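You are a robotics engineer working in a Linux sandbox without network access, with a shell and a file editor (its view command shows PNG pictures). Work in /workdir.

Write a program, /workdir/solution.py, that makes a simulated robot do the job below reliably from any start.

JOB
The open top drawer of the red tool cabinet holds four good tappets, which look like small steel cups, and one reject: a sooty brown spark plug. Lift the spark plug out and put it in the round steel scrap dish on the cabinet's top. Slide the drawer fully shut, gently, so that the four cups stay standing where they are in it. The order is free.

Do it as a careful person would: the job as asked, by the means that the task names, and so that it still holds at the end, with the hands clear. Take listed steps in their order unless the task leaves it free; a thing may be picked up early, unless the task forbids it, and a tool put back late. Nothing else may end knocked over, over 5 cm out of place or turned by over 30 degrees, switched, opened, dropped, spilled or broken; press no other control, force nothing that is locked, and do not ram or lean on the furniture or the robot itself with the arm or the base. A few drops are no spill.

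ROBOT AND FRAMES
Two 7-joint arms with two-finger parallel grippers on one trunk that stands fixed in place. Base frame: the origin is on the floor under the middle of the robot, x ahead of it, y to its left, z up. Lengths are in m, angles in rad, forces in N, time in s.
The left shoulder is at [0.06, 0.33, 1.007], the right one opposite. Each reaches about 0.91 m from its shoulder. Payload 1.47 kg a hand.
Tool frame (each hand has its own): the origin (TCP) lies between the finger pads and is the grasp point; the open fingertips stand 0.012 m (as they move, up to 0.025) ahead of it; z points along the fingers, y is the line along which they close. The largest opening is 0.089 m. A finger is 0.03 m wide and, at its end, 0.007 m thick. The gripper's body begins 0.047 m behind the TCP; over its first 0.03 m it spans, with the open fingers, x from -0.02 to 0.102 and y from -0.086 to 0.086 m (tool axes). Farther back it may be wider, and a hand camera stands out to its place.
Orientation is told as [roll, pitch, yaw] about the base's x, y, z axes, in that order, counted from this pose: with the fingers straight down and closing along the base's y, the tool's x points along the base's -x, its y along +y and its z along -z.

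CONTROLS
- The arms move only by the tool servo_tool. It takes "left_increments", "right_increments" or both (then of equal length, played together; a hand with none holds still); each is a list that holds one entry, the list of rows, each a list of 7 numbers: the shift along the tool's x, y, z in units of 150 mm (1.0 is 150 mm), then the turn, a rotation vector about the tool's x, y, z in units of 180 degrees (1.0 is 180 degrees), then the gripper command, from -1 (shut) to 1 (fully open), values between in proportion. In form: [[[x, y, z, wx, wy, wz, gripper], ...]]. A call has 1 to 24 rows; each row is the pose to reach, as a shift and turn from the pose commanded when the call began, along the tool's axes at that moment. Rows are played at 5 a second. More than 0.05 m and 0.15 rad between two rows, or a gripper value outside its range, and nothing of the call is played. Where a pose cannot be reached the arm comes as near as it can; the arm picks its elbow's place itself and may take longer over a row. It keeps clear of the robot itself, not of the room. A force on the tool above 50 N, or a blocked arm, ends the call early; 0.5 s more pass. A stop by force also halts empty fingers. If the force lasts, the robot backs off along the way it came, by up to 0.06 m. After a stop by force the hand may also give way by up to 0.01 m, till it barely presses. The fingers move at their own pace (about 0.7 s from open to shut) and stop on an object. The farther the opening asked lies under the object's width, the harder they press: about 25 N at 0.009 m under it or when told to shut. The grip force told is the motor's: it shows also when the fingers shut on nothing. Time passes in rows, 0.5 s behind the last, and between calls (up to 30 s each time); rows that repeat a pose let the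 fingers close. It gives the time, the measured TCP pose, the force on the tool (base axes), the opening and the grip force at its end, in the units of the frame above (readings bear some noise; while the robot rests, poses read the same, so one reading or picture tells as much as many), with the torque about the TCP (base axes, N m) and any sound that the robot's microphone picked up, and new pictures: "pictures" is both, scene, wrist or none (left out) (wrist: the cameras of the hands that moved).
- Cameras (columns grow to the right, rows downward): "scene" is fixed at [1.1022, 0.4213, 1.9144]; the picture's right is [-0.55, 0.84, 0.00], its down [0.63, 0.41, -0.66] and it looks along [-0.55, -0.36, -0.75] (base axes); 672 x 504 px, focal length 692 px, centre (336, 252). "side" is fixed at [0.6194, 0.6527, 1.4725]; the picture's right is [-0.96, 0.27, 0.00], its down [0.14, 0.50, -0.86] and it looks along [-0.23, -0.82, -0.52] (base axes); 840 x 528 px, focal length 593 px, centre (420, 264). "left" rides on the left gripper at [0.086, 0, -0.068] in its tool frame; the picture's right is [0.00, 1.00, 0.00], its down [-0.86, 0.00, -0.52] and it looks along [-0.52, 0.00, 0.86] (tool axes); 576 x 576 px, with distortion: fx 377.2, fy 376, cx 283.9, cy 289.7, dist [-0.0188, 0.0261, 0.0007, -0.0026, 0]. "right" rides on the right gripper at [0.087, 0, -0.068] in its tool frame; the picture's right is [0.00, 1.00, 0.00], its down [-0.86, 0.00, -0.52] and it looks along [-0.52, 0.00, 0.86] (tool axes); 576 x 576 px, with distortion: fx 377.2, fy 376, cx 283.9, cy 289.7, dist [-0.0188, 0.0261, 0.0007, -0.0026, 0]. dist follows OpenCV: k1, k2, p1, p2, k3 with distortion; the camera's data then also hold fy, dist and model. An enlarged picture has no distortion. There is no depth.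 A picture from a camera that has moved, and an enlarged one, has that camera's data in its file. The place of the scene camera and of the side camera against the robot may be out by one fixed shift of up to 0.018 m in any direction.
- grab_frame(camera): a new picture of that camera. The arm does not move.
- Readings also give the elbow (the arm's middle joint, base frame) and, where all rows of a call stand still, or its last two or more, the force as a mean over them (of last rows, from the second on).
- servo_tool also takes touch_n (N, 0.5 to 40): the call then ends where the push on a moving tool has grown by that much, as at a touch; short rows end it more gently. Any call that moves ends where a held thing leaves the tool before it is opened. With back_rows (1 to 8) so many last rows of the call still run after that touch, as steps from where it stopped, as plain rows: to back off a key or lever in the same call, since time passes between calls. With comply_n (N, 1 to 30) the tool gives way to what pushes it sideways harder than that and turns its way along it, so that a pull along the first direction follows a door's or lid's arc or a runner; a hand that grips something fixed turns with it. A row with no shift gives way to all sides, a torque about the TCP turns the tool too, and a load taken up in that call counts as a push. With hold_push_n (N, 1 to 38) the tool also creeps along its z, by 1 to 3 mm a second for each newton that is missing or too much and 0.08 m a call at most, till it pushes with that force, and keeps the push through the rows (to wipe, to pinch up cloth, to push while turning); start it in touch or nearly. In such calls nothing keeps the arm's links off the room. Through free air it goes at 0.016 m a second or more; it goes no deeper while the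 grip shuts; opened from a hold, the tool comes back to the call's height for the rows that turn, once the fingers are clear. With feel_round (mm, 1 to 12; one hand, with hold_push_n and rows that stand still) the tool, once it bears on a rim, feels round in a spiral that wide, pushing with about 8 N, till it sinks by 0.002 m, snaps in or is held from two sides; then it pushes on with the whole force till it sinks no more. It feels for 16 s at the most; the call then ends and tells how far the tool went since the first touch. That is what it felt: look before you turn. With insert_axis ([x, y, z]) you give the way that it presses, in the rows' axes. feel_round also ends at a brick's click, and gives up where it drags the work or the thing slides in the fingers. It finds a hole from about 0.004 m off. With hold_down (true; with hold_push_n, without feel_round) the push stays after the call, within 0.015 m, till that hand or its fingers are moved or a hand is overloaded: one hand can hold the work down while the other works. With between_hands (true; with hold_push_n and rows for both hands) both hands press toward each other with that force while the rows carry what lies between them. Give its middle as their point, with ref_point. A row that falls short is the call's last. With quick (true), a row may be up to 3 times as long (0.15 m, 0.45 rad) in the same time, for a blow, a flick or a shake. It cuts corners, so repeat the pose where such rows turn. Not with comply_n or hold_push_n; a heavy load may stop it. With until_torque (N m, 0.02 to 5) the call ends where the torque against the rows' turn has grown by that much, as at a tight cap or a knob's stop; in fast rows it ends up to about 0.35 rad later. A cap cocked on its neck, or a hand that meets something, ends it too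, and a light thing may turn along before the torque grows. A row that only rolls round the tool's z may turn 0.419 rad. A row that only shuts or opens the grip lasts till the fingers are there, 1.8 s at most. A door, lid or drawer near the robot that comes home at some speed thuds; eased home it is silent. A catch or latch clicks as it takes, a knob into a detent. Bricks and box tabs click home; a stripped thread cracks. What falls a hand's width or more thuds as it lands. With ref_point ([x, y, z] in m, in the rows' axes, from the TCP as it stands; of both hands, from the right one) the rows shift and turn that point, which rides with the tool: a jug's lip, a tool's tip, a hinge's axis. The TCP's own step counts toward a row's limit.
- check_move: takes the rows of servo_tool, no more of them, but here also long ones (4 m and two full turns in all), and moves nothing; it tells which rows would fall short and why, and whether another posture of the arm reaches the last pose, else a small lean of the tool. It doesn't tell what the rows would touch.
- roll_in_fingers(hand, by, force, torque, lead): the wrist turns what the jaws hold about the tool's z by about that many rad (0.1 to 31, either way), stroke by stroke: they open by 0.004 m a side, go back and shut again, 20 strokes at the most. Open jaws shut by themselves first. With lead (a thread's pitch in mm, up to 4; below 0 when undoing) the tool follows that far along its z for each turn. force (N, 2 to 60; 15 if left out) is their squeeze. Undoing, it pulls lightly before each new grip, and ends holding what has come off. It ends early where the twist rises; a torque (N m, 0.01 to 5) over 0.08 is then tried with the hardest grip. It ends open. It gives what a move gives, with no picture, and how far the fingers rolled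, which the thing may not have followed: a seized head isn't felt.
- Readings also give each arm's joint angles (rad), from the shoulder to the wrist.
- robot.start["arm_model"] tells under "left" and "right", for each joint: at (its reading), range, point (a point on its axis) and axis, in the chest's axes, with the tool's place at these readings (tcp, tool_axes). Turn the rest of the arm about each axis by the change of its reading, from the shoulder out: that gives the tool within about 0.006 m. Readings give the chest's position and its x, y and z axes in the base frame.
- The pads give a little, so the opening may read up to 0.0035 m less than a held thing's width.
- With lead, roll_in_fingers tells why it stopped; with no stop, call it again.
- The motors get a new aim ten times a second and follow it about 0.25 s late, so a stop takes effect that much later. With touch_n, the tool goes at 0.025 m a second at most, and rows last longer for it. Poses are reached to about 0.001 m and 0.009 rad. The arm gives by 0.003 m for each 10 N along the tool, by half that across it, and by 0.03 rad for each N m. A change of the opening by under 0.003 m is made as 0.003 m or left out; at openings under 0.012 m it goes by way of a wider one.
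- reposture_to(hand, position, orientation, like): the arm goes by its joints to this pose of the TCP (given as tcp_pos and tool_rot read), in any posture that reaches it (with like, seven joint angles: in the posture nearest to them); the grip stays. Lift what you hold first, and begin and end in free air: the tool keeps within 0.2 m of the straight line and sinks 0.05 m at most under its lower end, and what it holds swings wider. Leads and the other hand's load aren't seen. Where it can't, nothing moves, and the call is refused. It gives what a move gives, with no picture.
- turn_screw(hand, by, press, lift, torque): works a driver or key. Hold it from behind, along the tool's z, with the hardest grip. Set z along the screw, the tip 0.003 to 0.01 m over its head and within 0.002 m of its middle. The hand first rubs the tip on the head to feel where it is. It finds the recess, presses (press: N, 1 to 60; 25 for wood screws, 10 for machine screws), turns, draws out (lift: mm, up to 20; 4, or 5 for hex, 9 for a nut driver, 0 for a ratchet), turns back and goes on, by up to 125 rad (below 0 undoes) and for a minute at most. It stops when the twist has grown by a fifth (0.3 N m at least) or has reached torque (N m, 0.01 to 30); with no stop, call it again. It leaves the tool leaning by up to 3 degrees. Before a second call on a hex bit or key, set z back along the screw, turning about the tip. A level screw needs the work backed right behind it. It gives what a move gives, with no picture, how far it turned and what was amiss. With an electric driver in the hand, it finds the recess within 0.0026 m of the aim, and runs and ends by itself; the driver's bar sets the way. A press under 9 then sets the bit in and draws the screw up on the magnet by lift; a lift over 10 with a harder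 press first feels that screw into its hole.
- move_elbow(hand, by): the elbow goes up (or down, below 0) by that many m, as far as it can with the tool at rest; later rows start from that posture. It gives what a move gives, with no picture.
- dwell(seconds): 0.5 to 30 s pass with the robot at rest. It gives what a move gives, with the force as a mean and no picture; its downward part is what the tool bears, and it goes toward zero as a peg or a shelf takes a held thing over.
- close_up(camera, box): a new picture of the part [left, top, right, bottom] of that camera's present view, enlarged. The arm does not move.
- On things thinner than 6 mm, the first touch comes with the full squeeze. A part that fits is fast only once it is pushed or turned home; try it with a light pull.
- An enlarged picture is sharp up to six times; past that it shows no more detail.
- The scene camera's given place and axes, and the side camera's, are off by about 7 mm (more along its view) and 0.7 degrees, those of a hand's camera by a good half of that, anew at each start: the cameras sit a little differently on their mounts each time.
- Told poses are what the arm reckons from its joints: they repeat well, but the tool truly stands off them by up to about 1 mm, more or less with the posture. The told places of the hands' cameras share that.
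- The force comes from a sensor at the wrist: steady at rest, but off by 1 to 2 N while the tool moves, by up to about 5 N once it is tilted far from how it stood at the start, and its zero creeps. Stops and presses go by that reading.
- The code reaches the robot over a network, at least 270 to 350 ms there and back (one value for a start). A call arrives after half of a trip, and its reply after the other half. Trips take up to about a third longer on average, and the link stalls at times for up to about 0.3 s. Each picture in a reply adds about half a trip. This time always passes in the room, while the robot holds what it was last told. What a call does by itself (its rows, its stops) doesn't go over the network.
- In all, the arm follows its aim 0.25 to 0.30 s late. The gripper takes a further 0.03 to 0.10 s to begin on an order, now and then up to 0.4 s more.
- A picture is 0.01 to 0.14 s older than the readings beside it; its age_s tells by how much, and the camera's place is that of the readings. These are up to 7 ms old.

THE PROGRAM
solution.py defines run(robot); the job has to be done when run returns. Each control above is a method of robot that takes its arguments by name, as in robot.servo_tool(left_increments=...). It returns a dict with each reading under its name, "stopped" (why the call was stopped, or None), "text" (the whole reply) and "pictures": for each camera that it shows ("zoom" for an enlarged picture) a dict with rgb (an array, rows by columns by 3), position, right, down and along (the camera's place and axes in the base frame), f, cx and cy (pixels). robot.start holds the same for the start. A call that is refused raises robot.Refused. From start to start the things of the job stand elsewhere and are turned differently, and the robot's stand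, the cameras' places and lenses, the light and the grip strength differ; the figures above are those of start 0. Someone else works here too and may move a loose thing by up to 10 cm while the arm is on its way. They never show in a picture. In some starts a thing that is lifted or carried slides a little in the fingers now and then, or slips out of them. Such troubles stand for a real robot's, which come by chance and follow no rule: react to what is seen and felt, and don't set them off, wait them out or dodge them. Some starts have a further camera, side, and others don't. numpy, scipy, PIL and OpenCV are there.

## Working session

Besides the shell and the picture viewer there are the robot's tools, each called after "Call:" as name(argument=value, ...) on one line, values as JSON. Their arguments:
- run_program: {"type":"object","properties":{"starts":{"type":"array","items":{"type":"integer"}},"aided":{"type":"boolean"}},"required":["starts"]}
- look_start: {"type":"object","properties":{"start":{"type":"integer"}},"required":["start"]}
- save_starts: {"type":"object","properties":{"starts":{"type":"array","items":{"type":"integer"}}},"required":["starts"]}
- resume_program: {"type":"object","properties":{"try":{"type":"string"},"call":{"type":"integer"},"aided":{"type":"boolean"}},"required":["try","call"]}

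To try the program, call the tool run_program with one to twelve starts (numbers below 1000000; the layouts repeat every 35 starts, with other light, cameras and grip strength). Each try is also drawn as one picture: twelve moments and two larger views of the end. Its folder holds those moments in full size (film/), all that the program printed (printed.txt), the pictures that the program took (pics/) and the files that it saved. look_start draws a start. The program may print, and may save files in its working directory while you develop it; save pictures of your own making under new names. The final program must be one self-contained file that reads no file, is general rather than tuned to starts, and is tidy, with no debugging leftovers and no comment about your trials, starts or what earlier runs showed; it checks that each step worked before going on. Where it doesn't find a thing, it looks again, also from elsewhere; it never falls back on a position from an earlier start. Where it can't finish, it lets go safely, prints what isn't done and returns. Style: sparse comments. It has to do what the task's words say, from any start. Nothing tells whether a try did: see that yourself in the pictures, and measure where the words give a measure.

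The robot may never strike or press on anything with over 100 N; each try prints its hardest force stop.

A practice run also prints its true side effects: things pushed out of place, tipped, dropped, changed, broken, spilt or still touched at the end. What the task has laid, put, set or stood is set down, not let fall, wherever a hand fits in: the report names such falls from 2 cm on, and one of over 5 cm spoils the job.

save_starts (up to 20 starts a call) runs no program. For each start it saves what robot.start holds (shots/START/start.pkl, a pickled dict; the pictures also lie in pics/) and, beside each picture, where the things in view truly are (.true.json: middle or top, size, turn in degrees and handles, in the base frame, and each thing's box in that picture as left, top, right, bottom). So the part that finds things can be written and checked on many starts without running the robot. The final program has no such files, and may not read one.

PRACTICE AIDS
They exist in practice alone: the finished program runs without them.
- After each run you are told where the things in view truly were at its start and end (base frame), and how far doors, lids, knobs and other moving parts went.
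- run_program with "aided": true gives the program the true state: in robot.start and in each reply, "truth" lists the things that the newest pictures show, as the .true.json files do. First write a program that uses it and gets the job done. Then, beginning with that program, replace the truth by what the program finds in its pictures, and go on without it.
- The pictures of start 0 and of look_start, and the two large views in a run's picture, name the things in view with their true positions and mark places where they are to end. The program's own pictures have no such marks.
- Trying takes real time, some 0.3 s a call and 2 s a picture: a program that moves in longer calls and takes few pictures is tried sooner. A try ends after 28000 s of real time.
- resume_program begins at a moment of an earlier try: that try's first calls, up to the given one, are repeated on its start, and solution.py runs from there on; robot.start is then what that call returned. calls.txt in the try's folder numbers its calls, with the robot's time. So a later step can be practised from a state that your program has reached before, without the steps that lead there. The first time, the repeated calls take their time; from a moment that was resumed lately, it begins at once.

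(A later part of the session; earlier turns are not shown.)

Call:
run_program(starts=[0,1,2,6,9,32,7,30], aided=true)

```text
start 0: the program ran to its end; ended at 362 s after 200 calls; force stops 1, the hardest at 53 N; side effects: none; picture: runs/010_start0/film.png
truly, at the start (base frame, m): sooty spark plug middle [0.587, 0.05, 0.848], turned -135.0 degrees; steel parts dish middle [0.675, -0.107, 0.981], turned -152.0 degrees; top tool cabinet drawer middle [0.633, 0.145, 0.863], slid to 0.22 (shut 0.0, open 0.375)
truly, at the end (base frame, m): sooty spark plug middle [0.678, -0.108, 0.984], turned -122.0 degrees; steel parts dish middle [0.675, -0.107, 0.981], turned -152.0 degrees; top tool cabinet drawer middle [0.789, -0.011, 0.863], slid to -0.0 (shut 0.0, open 0.375)
truly, parts that move: top tool cabinet drawer slides from 0 (shut) to 375 (open) mm: 220 at the start, -0 to 279.2 on the way, -0 at the end; second tool cabinet drawer slides from 0 (shut) to 375 (open) mm: 0 at the start, 0 to 0 on the way, 0 at the end; third tool cabinet drawer slides from 0 (shut) to 375 (open) mm: 0 at the start, 0 to 0 on the way, 0 at the end; fourth tool cabinet drawer slides from 0 (shut) to 375 (open) mm: 0 at the start, 0 to 0 on the way, 0 at the end
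kind in
opening 0.15706690288615027
slide STAGED search_plug pick draw_out slide search_plug pick deliver let_go search_plug slide slide slide slide | grasps 4

start 1: the program ran to its end; ended at 212 s after 113 calls; force stops 0; side effects: none; picture: runs/010_start1/film.png
truly, at the start (base frame, m): sooty spark plug middle [0.551, 0.085, 0.848], turned -135.0 degrees; steel parts dish middle [0.708, -0.228, 0.981], turned 72.0 degrees; top tool cabinet drawer middle [0.598, 0.18, 0.863], slid to 0.22 (shut 0.0, open 0.375); rusty washer middle [0.687, -0.222, 0.975], turned 112.0 degrees; bucket tappet middle [0.452, 0.043, 0.85], turned -135.0 degrees; rusty nut middle [0.702, -0.25, 0.978], turned 152.0 degrees; rusty nut middle [0.715, -0.207, 0.978], turned 72.0 degrees
truly, at the end (base frame, m): sooty spark plug middle [0.707, -0.221, 0.985], turned -121.0 degrees; steel parts dish middle [0.708, -0.228, 0.981], turned 72.0 degrees; top tool cabinet drawer middle [0.753, 0.025, 0.863], slid to -0.0 (shut 0.0, open 0.375)
truly, parts that move: top tool cabinet drawer slides from 0 (shut) to 375 (open) mm: 220 at the start, -0 to 354.4 on the way, -0 at the end; second tool cabinet drawer slides from 0 (shut) to 375 (open) mm: 0 at the start, 0 to 0 on the way, 0 at the end; third tool cabinet drawer slides from 0 (shut) to 375 (open) mm: 0 at the start, 0 to 0 on the way, 0 at the end
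kind out
opening 0.36
slide STAGED search_plug pick deliver let_go search_plug slide | grasps 2

start 2: the program ran to its end; ended at 99 s after 52 calls; force stops 0; side effects: spark plug was dragged, not carried; picture: runs/010_start2/film.png
truly, at the start (base frame, m): sooty spark plug middle [0.45, -0.379, 0.848], turned -180.0 degrees; steel parts dish middle [0.324, -0.716, 0.981], turned 62.0 degrees; top tool cabinet drawer middle [0.55, -0.346, 0.863], slid to 0.22 (shut 0.0, open 0.375); rusty nut middle [0.334, -0.697, 0.978], turned 62.0 degrees; rusty washer middle [0.304, -0.706, 0.975], turned 102.0 degrees; rusty washer middle [0.344, -0.724, 0.975], turned -178.0 degrees; rusty nut middle [0.315, -0.736, 0.978], turned 142.0 degrees; bucket tappet middle [0.35, -0.339, 0.85], turned 180.0 degrees
truly, at the end (base frame, m): sooty spark plug middle [0.45, -0.245, 0.848], turned -180.0 degrees; steel parts dish middle [0.324, -0.716, 0.981], turned 62.0 degrees; top tool cabinet drawer middle [0.55, -0.211, 0.863], slid to 0.3541 (shut 0.0, open 0.375); rusty nut middle [0.334, -0.697, 0.978], turned 62.0 degrees; rusty washer middle [0.304, -0.706, 0.975], turned 102.0 degrees; rusty washer middle [0.344, -0.724, 0.975], turned -178.0 degrees; rusty nut middle [0.315, -0.736, 0.978], turned 142.0 degrees
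truly, parts that move: top tool cabinet drawer slides from 0 (shut) to 375 (open) mm: 220 at the start, 220 to 354.1 on the way, 354.1 at the end; third tool cabinet drawer slides from 0 (shut) to 375 (open) mm: 0 at the start, 0 to 0 on the way, 0 at the end
kind out
opening 0.36
trying again: no hand reaches the drawer
trying again: no hand reaches the drawer
trying again: no hand reaches the drawer
trying again: no hand reaches the drawer
not done: shutting the drawer (it stays about 0.048 m open)
slide STAGED search_plug slide slide slide slide | grasps 0

start 6: the program ran to its end; ended at 183 s after 108 calls; force stops 0; side effects: none; picture: runs/010_start6/film.png
truly, at the start (base frame, m): sooty spark plug middle [0.38, 0.5, 0.848], turned -90.0 degrees; steel parts dish middle [0.545, 0.406, 0.981], turned -51.0 degrees; top tool cabinet drawer middle [0.346, 0.6, 0.863], slid to 0.22 (shut 0.0, open 0.375); rusty washer middle [0.529, 0.391, 0.975], turned 69.0 degrees; rusty nut middle [0.53, 0.422, 0.978], turned 29.0 degrees; rusty nut middle [0.559, 0.389, 0.978], turned -51.0 degrees; rusty washer middle [0.562, 0.42, 0.975], turned -11.0 degrees; bucket tappet middle [0.339, 0.4, 0.85], turned -90.0 degrees
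truly, at the end (base frame, m): sooty spark plug middle [0.567, 0.413, 0.986], turned -140.0 degrees; steel parts dish middle [0.545, 0.406, 0.981], turned -51.0 degrees; top tool cabinet drawer middle [0.566, 0.6, 0.863], slid to -0.0 (shut 0.0, open 0.375); rusty nut middle [0.53, 0.422, 0.978], turned 29.0 degrees; rusty washer middle [0.529, 0.391, 0.975], turned 69.0 degrees; rusty nut middle [0.559, 0.389, 0.978], turned -51.0 degrees; bucket tappet middle [0.56, 0.4, 0.85], turned -90.0 degrees
truly, parts that move: top tool cabinet drawer slides from 0 (shut) to 375 (open) mm: 220 at the start, -0 to 285.4 on the way, -0 at the end; second tool cabinet drawer slides from 0 (shut) to 375 (open) mm: 0 at the start, 0 to 0 on the way, 0 at the end; third tool cabinet drawer slides from 0 (shut) to 375 (open) mm: 0 at the start, 0 to 0 on the way, 0 at the end
kind out
opening 0.36
slide STAGED search_plug pick deliver search_dish let_go search_plug slide | grasps 2

start 9: the program ran to its end; ended at 225 s after 122 calls; force stops 0; side effects: none; picture: runs/010_start9/film.png
truly, at the start (base frame, m): sooty spark plug middle [0.657, 0.121, 0.848], turned -135.0 degrees; steel parts dish middle [0.86, -0.174, 0.981], turned 139.0 degrees; top tool cabinet drawer middle [0.704, 0.215, 0.863], slid to 0.22 (shut 0.0, open 0.375); bucket tappet middle [0.558, 0.079, 0.85], turned -135.0 degrees
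truly, at the end (base frame, m): sooty spark plug middle [0.848, -0.18, 0.987], turned 26.0 degrees; steel parts dish middle [0.86, -0.174, 0.981], turned 139.0 degrees; top tool cabinet drawer middle [0.859, 0.06, 0.863], slid to -0.0 (shut 0.0, open 0.375)
truly, parts that move: top tool cabinet drawer slides from 0 (shut) to 375 (open) mm: 220 at the start, -0 to 353.9 on the way, -0 at the end; second tool cabinet drawer slides from 0 (shut) to 375 (open) mm: 0 at the start, 0 to 0 on the way, 0 at the end; third tool cabinet drawer slides from 0 (shut) to 375 (open) mm: 0 at the start, 0 to 0 on the way, 0 at the end
kind out
opening 0.36
slide STAGED search_plug pick deliver let_go search_plug slide | grasps 2

start 32: the program ran to its end; ended at 259 s after 146 calls; force stops 0; side effects: none; picture: runs/010_start32/film.png
truly, at the start (base frame, m): sooty spark plug middle [0.657, 0.021, 0.848], turned -45.0 degrees; steel parts dish middle [0.814, 0.09, 0.981], turned -112.0 degrees; top tool cabinet drawer middle [0.562, 0.068, 0.863], slid to 0.22 (shut 0.0, open 0.375); bucket tappet middle [0.445, 0.176, 0.85], turned -45.0 degrees; safety goggles middle [0.663, 0.395, 0.997], turned -35.0 degrees; bucket tappet middle [0.501, 0.12, 0.85], turned -45.0 degrees
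truly, at the end (base frame, m): sooty spark plug middle [0.796, 0.098, 0.986], turned -32.0 degrees; steel parts dish middle [0.814, 0.09, 0.981], turned -112.0 degrees; top tool cabinet drawer middle [0.718, 0.223, 0.863], slid to 0.0 (shut 0.0, open 0.375); safety goggles middle [0.663, 0.395, 0.997], turned -35.0 degrees
truly, parts that move: top tool cabinet drawer slides from 0 (shut) to 375 (open) mm: 220 at the start, 0 to 289.6 on the way, 0 at the end; second tool cabinet drawer slides from 0 (shut) to 375 (open) mm: 0 at the start, 0 to 0 on the way, 0 at the end; third tool cabinet drawer slides from 0 (shut) to 375 (open) mm: 0 at the start, 0 to 0 on the way, 0 at the end; fourth tool cabinet drawer slides from 0 (shut) to 375 (open) mm: 0 at the start, 0 to 0 on the way, 0 at the end
kind in
opening 0.15182442607778646
trying again: no hand reaches the drawer
trying again: no hand reaches the drawer
trying again: no hand reaches the drawer
not done: shutting the drawer (it stays about 0.000 m open)
slide STAGED search_plug peer peer pick draw_out slide search_plug pick deliver let_go search_plug slide slide slide slide | grasps 3

start 7: the program ran to its end; ended at 329 s after 183 calls; force stops 0; side effects: none; picture: runs/010_start7/film.png
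truly, at the start (base frame, m): sooty spark plug middle [0.622, 0.014, 0.848], turned -135.0 degrees; steel parts dish middle [0.657, -0.213, 0.981], turned -33.0 degrees; top tool cabinet drawer middle [0.669, 0.109, 0.863], slid to 0.22 (shut 0.0, open 0.375); rusty nut middle [0.638, -0.202, 0.978], turned 47.0 degrees; rusty washer middle [0.647, -0.232, 0.975], turned 87.0 degrees; rusty washer middle [0.668, -0.194, 0.975], turned 7.0 degrees; rusty nut middle [0.675, -0.225, 0.978], turned -33.0 degrees
truly, at the end (base frame, m): sooty spark plug middle [0.653, -0.204, 0.985], turned 142.0 degrees; steel parts dish middle [0.657, -0.213, 0.981], turned -33.0 degrees; top tool cabinet drawer middle [0.824, -0.046, 0.863], slid to -0.0 (shut 0.0, open 0.375)
truly, parts that move: top tool cabinet drawer slides from 0 (shut) to 375 (open) mm: 220 at the start, 0 to 279.6 on the way, -0 at the end; second tool cabinet drawer slides from 0 (shut) to 375 (open) mm: 0 at the start, 0 to 0 on the way, 0 at the end; third tool cabinet drawer slides from 0 (shut) to 375 (open) mm: 0 at the start, 0 to 0 on the way, 0 at the end; fourth tool cabinet drawer slides from 0 (shut) to 375 (open) mm: 0 at the start, 0 to 0 on the way, 0 at the end
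kind in
opening 0.13510200873942857
slide STAGED search_dish peer search_plug pick draw_out slide search_plug pick deliver let_go search_plug slide slide | grasps 5

start 30: the program ran to its end; ended at 248 s after 138 calls; force stops 0; side effects: none; picture: runs/010_start30/film.png
truly, at the start (base frame, m): sooty spark plug middle [0.587, 0.121, 0.848], turned -135.0 degrees; steel parts dish middle [0.711, -0.033, 0.981], turned -43.0 degrees; top tool cabinet drawer middle [0.633, 0.215, 0.863], slid to 0.22 (shut 0.0, open 0.375); rusty nut middle [0.694, -0.019, 0.978], turned 37.0 degrees; rusty washer middle [0.697, -0.05, 0.975], turned 77.0 degrees; bucket tappet middle [0.487, 0.079, 0.85], turned -135.0 degrees; rusty nut middle [0.727, -0.048, 0.978], turned -43.0 degrees; rusty washer middle [0.725, -0.017, 0.975], turned -3.0 degrees
truly, at the end (base frame, m): sooty spark plug middle [0.691, -0.04, 0.984], turned -139.0 degrees; steel parts dish middle [0.711, -0.033, 0.981], turned -43.0 degrees; top tool cabinet drawer middle [0.789, 0.06, 0.863], slid to -0.0 (shut 0.0, open 0.375)
truly, parts that move: top tool cabinet drawer slides from 0 (shut) to 375 (open) mm: 220 at the start, -0 to 263.4 on the way, -0 at the end; second tool cabinet drawer slides from 0 (shut) to 375 (open) mm: 0 at the start, 0 to 0 on the way, 0 at the end
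kind in
opening 0.1642508539638284
slide STAGED search_plug pick draw_out slide search_plug pick deliver let_go search_plug slide | grasps 3
```

```bash
cd /workdir && ls && wc -l src/*.py && cat build.sh && cat src/a_head.py src/b_see.py
```

```text
build.sh
geo.py
mont.py
my
pics
runs
shots
solution.py
src
start0
summ.py
t2.py
t3.py
t4.py
t9.py
tcup.py
tdish.py
tnut.py
tnut2.py
tplan.py
truth.py
tsee.py
tstress.py
xlib.py
  193 src/a_head.py
  336 src/b_see.py
  228 src/c_plan.py
  453 src/d_act.py
   83 src/dbg.py
    1 src/kinds.py
   55 src/stage.py
 1349 total
#!/bin/bash
cd /workdir; cat src/a_head.py src/b_see.py src/c_plan.py src/d_act.py > solution.py
for f in "$@"; do cat src/$f.py >> solution.py; done
"""Put the spark plug from the tool cabinet's top drawer into the scrap dish and shut the drawer."""
import itertools
from contextlib import suppress
from dataclasses import dataclass, replace

import cv2
import numpy as np
from scipy import ndimage
from scipy.spatial.transform import Rotation

HANDS = ("left", "right")
UP = np.array([0.0, 0.0, 1.0])

# Cabinet frame: u points out of the front from the top's front edge, v along that edge, z is height.
DEPTH, HALF_WIDTH, RIM_WIDTH = 0.450, 0.335, 0.007
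MAT_Z, RIM_Z = 0.960, 0.970
FLOOR_Z, SIDE_Z, SIDE_V, TRAVEL = 0.837, 0.912, 0.297, 0.375
PANEL_Z, PANEL_THICK, PANEL_V = 0.930, 0.016, 0.314
HANDLE_DEPTH, HANDLE_V = 0.034, 0.290
DISH_R, DISH_Z, DISH_FLOOR_R, DISH_FLOOR_Z = 0.074, 1.002, 0.062, 0.974
NUT_R, NUT_HEIGHT, WASHER_HEIGHT, CLUTTER_HEIGHT = 0.010, 0.008, 0.002, 0.08
CUP_R, CUP_Z = 0.018, 0.863

# Plug sections as (from, to, radius) along its axis, from the middle of the steel body to the thread.
INSULATOR, BODY, THREAD = (-0.044, -0.009, 0.0058), (-0.009, 0.009, 0.0105), (0.009, 0.029, 0.007)
TERMINAL = (-0.053, -0.044, 0.003)
PLUG_R, PLUG_MIDDLE, HEXAGON, HEXAGON_WIDTH = 0.0105, -0.012, -0.005, 0.024

PAD_HALF, WIDE_OPEN = 0.0153, 0.089


class Trouble(Exception):
    """A step could not be done or did not work."""


def unit(v):
    return v / np.linalg.norm(v, axis=-1, keepdims=True)


def apart(a, b):
    """The level distance between points."""
    return np.linalg.norm((a - b)[..., :2], axis=-1)


def level(angle):
    return np.stack([np.cos(angle), np.sin(angle), np.zeros_like(angle, float)], -1)


def wrap(angle):
    return (angle + np.pi) % (2 * np.pi) - np.pi


def turn(vector):
    return Rotation.from_rotvec(vector).as_matrix()


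def upright(heading):
    """The tool pointing down with its x axis, the camera's side, at this heading."""
    return turn(np.multiply.outer(heading, UP)) @ np.diag([1.0, -1.0, -1.0])


def angle_between(a, b):
    return Rotation.from_matrix(a.T @ b).magnitude()


def ramp(x, low, high):
    return np.clip((x - low) / (high - low), 0, 1)


def grid(*values):
    return np.array(list(itertools.product(*values)), float).T


def disc(radius):
    return cv2.getStructuringElement(cv2.MORPH_ELLIPSE, (2 * round(radius) + 1,) * 2)


@dataclass(frozen=True)
class Cabinet:
    x: float
    y: float
    yaw: float
    opening: float

    @property
    def out(self):
        return level(self.yaw)

    @property
    def across(self):
        return level(self.yaw + np.pi / 2)

    def point(self, u, v, z):
        u, v, z = (np.asarray(c, float)[..., None] for c in (u, v, z))
        return [self.x, self.y, 0] + u * self.out + v * self.across + z * UP

    def local(self, points):
        d = points - np.array([self.x, self.y, 0])
        return d @ self.out, d @ self.across


@dataclass(frozen=True)
class Plug:
    body: np.ndarray
    axis: np.ndarray
    place: str
    score: float

    @property
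    def middle(self):
        return self.body + PLUG_MIDDLE * self.axis

    def distance(self, point):
        along = np.clip((point - self.body) @ self.axis, TERMINAL[0], THREAD[1])
        return apart(point, self.body + along * self.axis)


@dataclass(frozen=True)
class Pose:
    p: np.ndarray
    R: np.ndarray

    def shifted(self, by):
        return Pose(self.p + by, self.R)

    def near(self, other, distance, angle):
        return np.linalg.norm(self.p - other.p) < distance and angle_between(self.R, other.R) < angle


@dataclass(frozen=True)
class Grasp:
    """A pose for the hand, its opening on the way in, and where the plug then lies in the tool frame."""
    pose: Pose
    width: float
    body: np.ndarray
    axis: np.ndarray
    cost: float


# ---------------------------------------------------------------- shapes

def box(xs, ys, zs, step=0.011):
    """Points on the faces of a box."""
    axes = [np.linspace(a, b, int(np.ceil(abs(b - a) / step)) + 1) for a, b in (xs, ys, zs)]
    points = np.stack(np.meshgrid(*axes), -1).reshape(-1, 3)
    return points[(np.isin(points[:, 0], xs) | np.isin(points[:, 1], ys) | np.isin(points[:, 2], zs))]


def fingertip(width):
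    """How far the fingertips stand ahead of the TCP; they swing on an arc."""
    return float(np.interp(width, [0, 0.023, 0.045, 0.067, 0.089], [0.0245, 0.0245, 0.0228, 0.019, 0.012]))


def finger_parts(width):
    half, tip = width / 2, fingertip(width)
    elbow_y = np.interp(width, [0, 0.045, 0.089], [0.054, 0.072, 0.086])
    elbow_z = np.interp(width, [0, 0.045, 0.089], [-0.036, -0.049, -0.067])
    link = np.linspace([0, half + 0.014, tip - 0.040], [0, elbow_y, elbow_z + 0.005], 6)
    link = np.vstack([link + [x, 0, z] for x in (-0.01, 0, 0.01) for z in (0, -0.02)])
    parts = [box((-PAD_HALF, PAD_HALF), (half, half + 0.007), (tip - 0.04, tip), 0.008),
             box((-0.014, 0.014), (half + 0.004, half + 0.014), (tip - 0.07, tip - 0.008)), link]
    return parts + [p * [1, -1, 1] for p in parts]


def finger_outline(width):
    """Points on the pads' outline as the hand camera sees it: (point, way along, way out) each."""
    half, tip, side = width / 2 + 0.0006, fingertip(width), PAD_HALF
    edges = [([side, half + 0.007, tip - 0.004], [side, half + 0.007, tip - 0.012], [0, 1, 0], 5),
             ([side - 0.0005, half + 0.0025, tip - 0.0005], [side - 0.0005, half + 0.005, tip - 0.0005], [1, 0, 1], 4),
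             ([0.011, half, tip], [-0.011, half, tip], [0, -1, 0], 8),
             ([-side, half, tip - 0.005], [-side, half, tip - 0.032], [0, -1, 0], 8)]
    rows = np.array([[point, unit(np.subtract(b, a)), out]
                     for a, b, out, count in edges for point in np.linspace(a, b, count)])
    return np.vstack([rows, rows * [1, -1, 1]])


def hand_points(width, camera):
    """The outline of a hand in its tool frame."""
    housing = box((-0.038, 0.038), (-0.052, 0.052), (-0.19, -0.047), 0.016)
    housing[:, 0] *= np.interp(housing[:, 2], [-0.152, -0.047], [1, 0.66])
    pack = box((-0.057, -0.032), (-0.02, 0.02), (-0.12, -0.081))
    lens = box((-0.014, 0.014), (-0.014, 0.014), (-0.028, 0.003)) @ turn([0, -0.55, 0]).T + camera
    strut = np.linspace([0.036, 0, -0.115], camera + [0, 0, -0.015], 7)
    return np.vstack(finger_parts(width) + [housing, pack, lens, strut])


def plug_points(body, axis):
    side = unit(np.cross(axis, [0.3, 0.9, 0.1]))
    ring = np.array([turn(axis * a) @ side for a in np.arange(8) * np.pi / 4])
    return np.vstack([body + s * axis + radius * ring for start, end, radius in (TERMINAL, INSULATOR, BODY, THREAD)
                      for s in np.linspace(start, end, 3)])


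# ---------------------------------------------------------------- seeing

class View:
    """A picture with its camera; hand tells whose camera it is, if it is not a fixed one."""

    def __init__(self, picture, hand=None):
        self.cam, self.hand = picture, hand
        self.position = np.asarray(picture["position"], float)
        self.axes = np.array([picture[k] for k in ("right", "down", "along")], float)
        self.log = np.log(cv2.GaussianBlur(np.float32(picture["rgb"]), (0, 0), 0.6) + 10)
        r, g, b = cv2.split(self.log)
        self.red = ramp(r - g - 0.8 * np.maximum(g - b, 0), 0.2, 0.65).astype(np.float32)
        self.grey = (r + g + b) / 3
        self.free = np.ones(r.shape, np.float32)

    def hide(self, parts):
        for part in parts:
            ahead = part[(part - self.position) @ self.axes[2] > 0.02]
            if len(ahead) > 2:
                cv2.fillConvexPoly(self.free, cv2.convexHull(np.int32(self.pixels(ahead, lens=False))), 0)
        self.free = cv2.erode(self.free, disc(6))

    def pixels(self, points, lens=True):
        d = (points - self.position) @ self.axes.T
        depth = np.maximum(d[..., 2], 1e-3)
        x, y = d[..., 0] / depth, d[..., 1] / depth
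        if lens and "dist" in self.cam:
            k1, k2, p1, p2, k3 = self.cam["dist"]
            x, y = np.clip(x, -1.2, 1.2), np.clip(y, -1.2, 1.2)
            r2 = x * x + y * y
            gain = 1 + np.clip(r2 * (k1 + r2 * (k2 + r2 * k3)), -0.15, 0.3)
            x, y = (x * gain + 2 * p1 * x * y + p2 * (r2 + 2 * x * x),
                    y * gain + 2 * p2 * x * y + p1 * (r2 + 2 * y * y))
        f = self.cam["f"]
        uv = np.stack([f * x + self.cam["cx"], self.cam.get("fy", f) * y + self.cam["cy"]], -1)
        return np.where(d[..., 2:] > 1e-3, np.clip(uv, -9999, 9999), -9999)

    def sample(self, image, points):
        """The image's values at a 2-D array of points, and which of them are in view."""
        uv = np.float32(self.pixels(points) - 0.5)
        seen = cv2.remap(self.free, uv, None, cv2.INTER_LINEAR) > 0.99
        return cv2.remap(image, uv, None, cv2.INTER_LINEAR, borderMode=cv2.BORDER_REPLICATE), seen


class Mount:
    """How far a hand camera sits from its told place, measured on the outline of the fingers."""
    SHIFTS = grid(*[np.arange(-0.011, 0.0111, 0.001)] * 2, np.arange(-0.022, 0.0221, 0.002)).T
    FINE = grid(*[np.arange(-0.0012, 0.00121, 0.0003)] * 2, np.arange(-0.003, 0.0031, 0.0005)).T

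    def __init__(self):
        self.shift, self.shots = np.zeros(3), []
        self.votes = -0.002 * np.sum((self.SHIFTS / [0.003, 0.003, 0.006]) ** 2, axis=1)

    def learn(self, view, pose, width):
        points, along, outward = np.moveaxis(finger_outline(width) @ pose.R.T, 1, 0)
        points = points + pose.p - view.position
        here = view.pixels(view.position + points)
        normal = unit(view.pixels(view.position + points + 0.001 * along) - here)[:, ::-1] * [1, -1]
        normal *= np.sign(np.sum(normal * (view.pixels(view.position + points + 0.001 * outward) - here), 1))[:, None]
        self.shots.append((view, points, normal))
        self.votes += self.contrast(*self.shots[-1], self.SHIFTS, 2.5)
        shifts = self.SHIFTS[np.argmax(self.votes)] + self.FINE
        self.shift = shifts[np.argmax(sum(self.contrast(*shot, shifts, 1.2) for shot in self.shots))]

    @staticmethod
    def contrast(view, points, normal, shifts, blur):
        uv = np.float32(view.pixels(view.position + points - (shifts @ view.axes)[:, None]) - 0.5)
        gy, gx = np.gradient(cv2.GaussianBlur(view.log, (0, 0), blur) * blur, axis=(0, 1))
        rise = sum(cv2.remap(g, uv, None, cv2.INTER_LINEAR) * n[:, None] for g, n in zip((gx, gy), normal.T))
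        rise = np.maximum(rise.max(-1), 0)
        return (rise / (rise + 0.08)).mean(1)


def plane(cabinet, us, vs, z, step):
    u, v = np.meshgrid(np.arange(*us, step), np.arange(*vs, step))
    return cabinet.point(u, v, z)


def patch(cabinet, centre, half, z, step):
    u, v = cabinet.local(centre)
    return plane(cabinet, (u - half, u + half), (v - half, v + half), z, step)


def correlate(image, kernel):
    return cv2.filter2D(np.float32(image), -1, np.float32(kernel), borderType=cv2.BORDER_CONSTANT)


def best_cell(score):
    return np.unravel_index(np.argmax(score), score.shape)


def drawer_evidence(views, cabinet):
    """The most likely opening, by the red panel with the bright handle ahead of it."""
    step = 0.002
    strip = plane(cabinet, (-0.04, TRAVEL + 0.08), (-0.27, 0.27), PANEL_Z, step)[::5]
    total = np.zeros(strip.shape[1])
    for view in views:
        red, seen = view.sample(view.red, strip)
        grey, _ = view.sample(view.grey, strip)
        bright = ramp(grey - np.median(view.grey), 0, 0.4) * (1 - red)
        panel = np.roll(ndimage.uniform_filter1d(red * seen, 5, axis=1), 4, axis=1)
        handle = np.roll(ndimage.uniform_filter1d(bright * seen, 11, axis=1), -7, axis=1)
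        line = (panel * handle).mean(0)
        total += ndimage.gaussian_filter1d(line, 2) if view.hand else 1.5 * ndimage.gaussian_filter1d(line, 7)
    k = np.argmax(total[10:-20]) + 10
    return total[k], -0.04 + k * step


def find_cabinet(views):
    """Search the room for the top: a red frame round a dark mat, with the drawer on one long side."""
    step = 0.008
    room = plane(Cabinet(0, 0, 0, 0), (-0.6, 1.6), (-1.5, 1.5), RIM_Z, step)
    rim, mat = np.zeros((2,) + room.shape[:2], np.float32)
    for view in views:
        red, seen = view.sample(cv2.dilate(view.red, disc(2)), room)
        colour, _ = view.sample(view.log, room)
        plain = (np.ptp(colour, axis=-1) < 0.3) & (colour.mean(-1) < np.log(115))
        rim += cv2.GaussianBlur(cv2.dilate(red * seen, disc(1 if view.hand else 2)), (0, 0), 1)
        mat += seen * (plain - 0.5 - 2 * red)
    k = np.arange(-54, 55) * step
    x, y = np.meshgrid(k, k)
    guesses = []
    for yaw in np.radians(np.arange(0, 180, 2.0)):
        u, v = x * np.cos(yaw) + y * np.sin(yaw), y * np.cos(yaw) - x * np.sin(yaw)
        inside = np.minimum(DEPTH / 2 - abs(u), HALF_WIDTH - abs(v))
        frame, middle = np.maximum(0, 1 - abs(inside - 0.004) / step), inside > 0.035
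        score = correlate(rim, frame / frame.sum()) + 0.7 * correlate(mat, middle / middle.sum())
        cell = best_cell(score)
        guesses.append((score[cell], yaw, room[cell]))
    score, yaw, centre = max(guesses, key=lambda g: g[0])
    options = []
    for front in (yaw, yaw + np.pi):
        cabinet = Cabinet(*(centre + level(front) * DEPTH / 2)[:2], front, 0)
        evidence, opening = drawer_evidence(views, cabinet)
        options.append((evidence, replace(cabinet, opening=opening)))
    evidence, cabinet = max(options, key=lambda o: o[0])
    if score < 0.5 or evidence < 0.08:
        return None
    for span in (0.03, 0.015, 0.008):
        cabinet = fit_cabinet(views, cabinet, span)
    return cabinet


def red_edges(cabinet, eye):
    """Lines where the red paint ends as seen from the eye: (u, v, z, normal, belongs to the drawer)."""
    eye = np.array(cabinet.local(eye))
    long, short = np.arange(-0.31, 0.311, 0.01), np.arange(-DEPTH + 0.02, -0.019, 0.01)
    for normal, offset in (((1, 0), 0), ((-1, 0), DEPTH), ((0, 1), HALF_WIDTH), ((0, -1), HALF_WIDTH)):
        normal = np.array(normal)
        within = eye @ normal < offset - RIM_WIDTH
        lines = [(offset - RIM_WIDTH, MAT_Z if within else RIM_Z, -normal)]
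        if within:
            lines.append((offset, RIM_Z, normal))
        for distance, z, facing in lines:
            u, v = (distance * normal[0] + 0 * long, long) if normal[0] else (short, distance * normal[1] + 0 * short)
            yield u, v, z, facing, False
    along = long[abs(long) < HANDLE_V - 0.015]
    if cabinet.opening > 0.03 or eye[0] > 0:
        yield cabinet.opening + 0 * along, along, PANEL_Z - 0.002, np.array([1, 0]), True
    if cabinet.opening > 0.08 and eye[0] > cabinet.opening:
        yield cabinet.opening - PANEL_THICK + 0 * along, along, PANEL_Z, np.array([-1, 0]), True


def fit_cabinet(views, cabinet, span):
    """Refine the pose and the opening on the red edges."""
    offsets = np.arange(-span - 0.003, span + 0.003, 0.0005)
    rows, errors, weights = [], [], []
    for view in views:
        for u, v, z, (nu, nv), drawer in red_edges(cabinet, view.position):
            points = cabinet.point(u[:, None] + nu * offsets, v[:, None] + nv * offsets, z)
            red, seen = view.sample(view.red, points)
            drop = -ndimage.gaussian_filter1d(red, 3, axis=1, order=1)
            k = np.argmax(drop, axis=1)
            good = seen.all(1) & (drop.max(1) > 0.03) & (abs(offsets[k]) < span)
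            rows.append(np.stack([nu + 0 * u, nv + 0 * u, nv * u - nu * v, nu * drawer + 0 * u], 1)[good])
            errors.append(offsets[k][good])
            distance = np.linalg.norm(points[good, 0] - view.position, axis=1)
            weights.append((1 if view.hand else 0.05) / (0.3 + distance) ** 2)
    rows, errors, weights = np.vstack(rows), np.concatenate(errors), np.concatenate(weights)
    change = np.zeros(4)
    for scale in np.geomspace(span, 0.004, 6):
        w = weights / (1 + ((errors - rows @ change) / scale) ** 2)
        prior = np.diag([2, 2, 0.3, 2])
        change = np.linalg.solve(rows.T * w @ rows + prior, rows.T * w @ errors)
    x, y, _ = cabinet.point(change[0], change[1], 0)
    return Cabinet(x, y, cabinet.yaw + change[2], cabinet.opening + change[3])


def ring_score(view, points, radius, step, visible=True):
    """For each point, how much of a circle round it is an edge from bright to dark."""
    grey, seen = view.sample(view.grey, points)
    seen = cv2.erode(np.uint8(seen & visible), disc(2))
    grey = cv2.GaussianBlur(grey, (0, 0), 1.2)
    gy, gx = np.gradient(grey)
    size = np.hypot(gx, gy) + 0.03
    k = np.arange(-round(radius / step) - 3, round(radius / step) + 4)
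    x, y = np.meshgrid(k, k)
    r = np.hypot(x, y) + 1e-6
    ring = np.exp(-0.5 * (r - radius / step) ** 2)
    ring /= ring.sum()
    edge = -correlate(gx / size * seen, ring * x / r) - correlate(gy / size * seen, ring * y / r)
    return edge / np.maximum(correlate(seen, ring), 0.55)


def find_dish(view, cabinet):
    step = 0.002
    points = plane(cabinet, (-DEPTH - 0.06, 0.06), (-HALF_WIDTH - 0.06, HALF_WIDTH + 0.06), DISH_Z, step)
    score = ring_score(view, points, DISH_R, step)
    u, v = cabinet.local(points)
    score[(u > -0.02) | (u < 0.02 - DEPTH) | (abs(v) > HALF_WIDTH - 0.02)] = 0
    cell = best_cell(score)
    return points[cell], score[cell]


def find_clutter(views, cabinet, dish):
    """Points of the top that other things stand on."""
    points = plane(cabinet, (0.03 - DEPTH, -0.03), (0.03 - HALF_WIDTH, HALF_WIDTH - 0.03), MAT_Z + 0.035, 0.004)
    away = apart(points, dish) > DISH_R + 0.05
    covered, bare = np.zeros((2,) + away.shape)
    for view in views:
        colour, seen = view.sample(view.log, points)
        red, _ = view.sample(view.red, points)
        u, v = cabinet.local(points + (points - view.position) * 0.035 / (view.position[2] - points[..., 2:]))
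        seen &= away & (abs(u + DEPTH / 2) < DEPTH / 2 - 0.03) & (abs(v) < HALF_WIDTH - 0.03)
        if seen.sum() > 300:
            odd = ((colour - np.percentile(colour[seen], 35, axis=0)).max(-1) > 0.5) & (red < 0.3) & seen
            odd = cv2.dilate(cv2.morphologyEx(np.uint8(odd), cv2.MORPH_OPEN, disc(1)), disc(5)) > 0
            covered += odd * (2 if view.hand else 1)
            bare += seen & ~odd
    return points[(covered >= 2) & (bare == 0)]


def open_to(view, cabinet, points):
    """Which points of the drawer are not hidden from the view by the cabinet."""
    rise = (view.position - points) / (view.position[2] - points[..., 2:])
    u_rim, _ = cabinet.local(points + rise * (RIM_Z - points[..., 2:]))
    u_panel, _ = cabinet.local(points + rise * (PANEL_Z - points[..., 2:]))
    _, v_side = cabinet.local(points + rise * (SIDE_Z - points[..., 2:]))
    return (u_rim > 0) & (u_panel > 0) & (u_panel < cabinet.opening - PANEL_THICK) & (abs(v_side) < SIDE_V + 0.01)


def inside_dish(view, points, dish, radius):
    """Which points lie within this radius in the dish and are not hidden by its wall."""
    at_rim = points + (view.position - points) * (DISH_Z - points[..., 2:]) / (view.position[2] - points[..., 2:])
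    return (apart(points, dish) < radius) & (apart(at_rim, dish) < DISH_R - 0.005)


def find_nuts(view, cabinet, dish):
    """Points of the dish's floor where a nut may lie: round a dark hole, or out of sight."""
    step = 0.001
    points = patch(cabinet, dish, DISH_R, DISH_FLOOR_Z + NUT_HEIGHT / 2, step)
    grey, seen = view.sample(view.grey, points)
    seen &= inside_dish(view, points, dish, DISH_R)
    floor = seen & (apart(points, dish) < DISH_FLOOR_R - 0.008)
    holes = floor & (cv2.morphologyEx(grey, cv2.MORPH_BLACKHAT, disc(0.005 / step)) > 0.68)
    return points[(cv2.dilate(np.uint8(holes), disc(NUT_R / step)) > 0) | ~seen]


def find_cups(view, cabinet):
    step = 0.001
    points = plane(cabinet, (-0.06, cabinet.opening + 0.01), (-PANEL_V, PANEL_V), CUP_Z, step)
    score = ring_score(view, points, CUP_R, step, open_to(view, cabinet, points))
    peaks = (score > 0.5) & (score == cv2.dilate(score, disc(1.9 * CUP_R / step)))
    return list(points[peaks])


def plug_kernels(angle, step):
    k = np.arange(-round(0.056 / step), round(0.056 / step) + 1) * step
    x, y = np.meshgrid(k, k)
    s, t = x * np.cos(angle) + y * np.sin(angle), abs(y * np.cos(angle) - x * np.sin(angle))

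    def section(start, end, radius):
        return ramp(np.minimum(np.minimum(s - start, end - s), radius - t), -step / 2, step / 2)

    body, insulator, thread = section(*BODY), section(*INSULATOR), section(*THREAD)
    around = section(-0.05, 0.02, 0.018) - section(-0.046, -0.008, 0.008) - section(-0.011, 0.011, 0.013)
    return [m / m.sum() for m in (body, insulator, thread, np.maximum(around, 0))]


def match_plug(view, cabinet, points, allowed, step, on_steel):
    """The best match of a rusty body between a cream insulator and a dark thread: (body, axis, score)."""
    colour, seen = view.sample(view.log, points)
    seen &= allowed
    if seen.sum() < 500:
        return None
    colour = colour - np.median(colour[seen], axis=0)
    r, g, b = cv2.split(colour)
    rust = ramp(r - g, 0.12, 0.35) * ramp(g - b - 0.25 * (r - g), 0, 0.1) * seen
    cream = ramp(np.minimum(r - b, 1.6 * (g - b)), 0.05, 0.2) * (1 - ramp(r - g, 0.3, 0.5)) * seen
    seeds = cv2.blur(np.float32(rust), (round(0.014 / step),) * 2)
    cells = np.argwhere((seeds > 0.2) & (seeds == cv2.dilate(seeds, disc(0.008 / step))))
    cells = sorted(cells, key=lambda c: -seeds[tuple(c)])[:8]
    pad, reach = round(0.056 / step), round(0.007 / step)
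    warm = np.maximum(rust, cream)
    pale, soot = np.maximum(warm, ramp(g, 0.1, 0.6) * seen), ramp(-g, 0.45, 0.8) * (1 - warm) * seen
    layers = [np.pad(np.float32(m), pad + reach) for m in (rust, cream, warm, pale, soot)]

    def attempt(cell, angle):
        size = 2 * (pad + reach) + 1
        rust, cream, warm, pale, soot = (m[cell[0]:cell[0] + size, cell[1]:cell[1] + size] for m in layers)
        body, insulator, thread, around = np.float32(plug_kernels(angle, step))

        def mean(image, kernel):
            return np.maximum(cv2.matchTemplate(image, kernel, cv2.TM_CCORR), 0)

        colours = np.sqrt(mean(rust, body) * mean(cream, insulator))
        if on_steel:
            score = np.sqrt(np.sqrt(colours) * np.maximum(mean(soot, thread) - mean(soot, around), 0))
        else:
            score = colours - mean(warm, around) - 0.3 * mean(pale, thread)
        shift = best_cell(score)
        return score[shift], angle, tuple(np.clip(cell + shift - reach, 0, np.array(seen.shape) - 1))

    tries = [attempt(cell, angle) for cell in cells for angle in np.radians(np.arange(0, 360, 12.0))]
    if not tries:
        return None
    _, angle, cell = max(tries)
    score, angle, cell = max(attempt(np.array(cell), angle + a) for a in np.radians(np.arange(-9, 10, 1.5)))
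    return points[cell], level(cabinet.yaw + angle), score


def find_plug(view, cabinet, place, dish):
    step = 0.001
    if place == "drawer":
        points = plane(cabinet, (-0.15, cabinet.opening), (-PANEL_V, PANEL_V), FLOOR_Z + PLUG_R, step)
        allowed = open_to(view, cabinet, points)
    elif place == "dish":
        points = patch(cabinet, dish, 0.09, DISH_FLOOR_Z + PLUG_R + 0.002, step)
        allowed = inside_dish(view, points, dish, DISH_R - 0.008)
    else:
        points = plane(cabinet, (-DEPTH, 0), (-HALF_WIDTH, HALF_WIDTH), MAT_Z + PLUG_R, step)
        allowed = apart(points, dish) > DISH_R
    match = match_plug(view, cabinet, points, allowed, step, place == "dish")
    return match and Plug(match[0], match[1], place, match[2])
```

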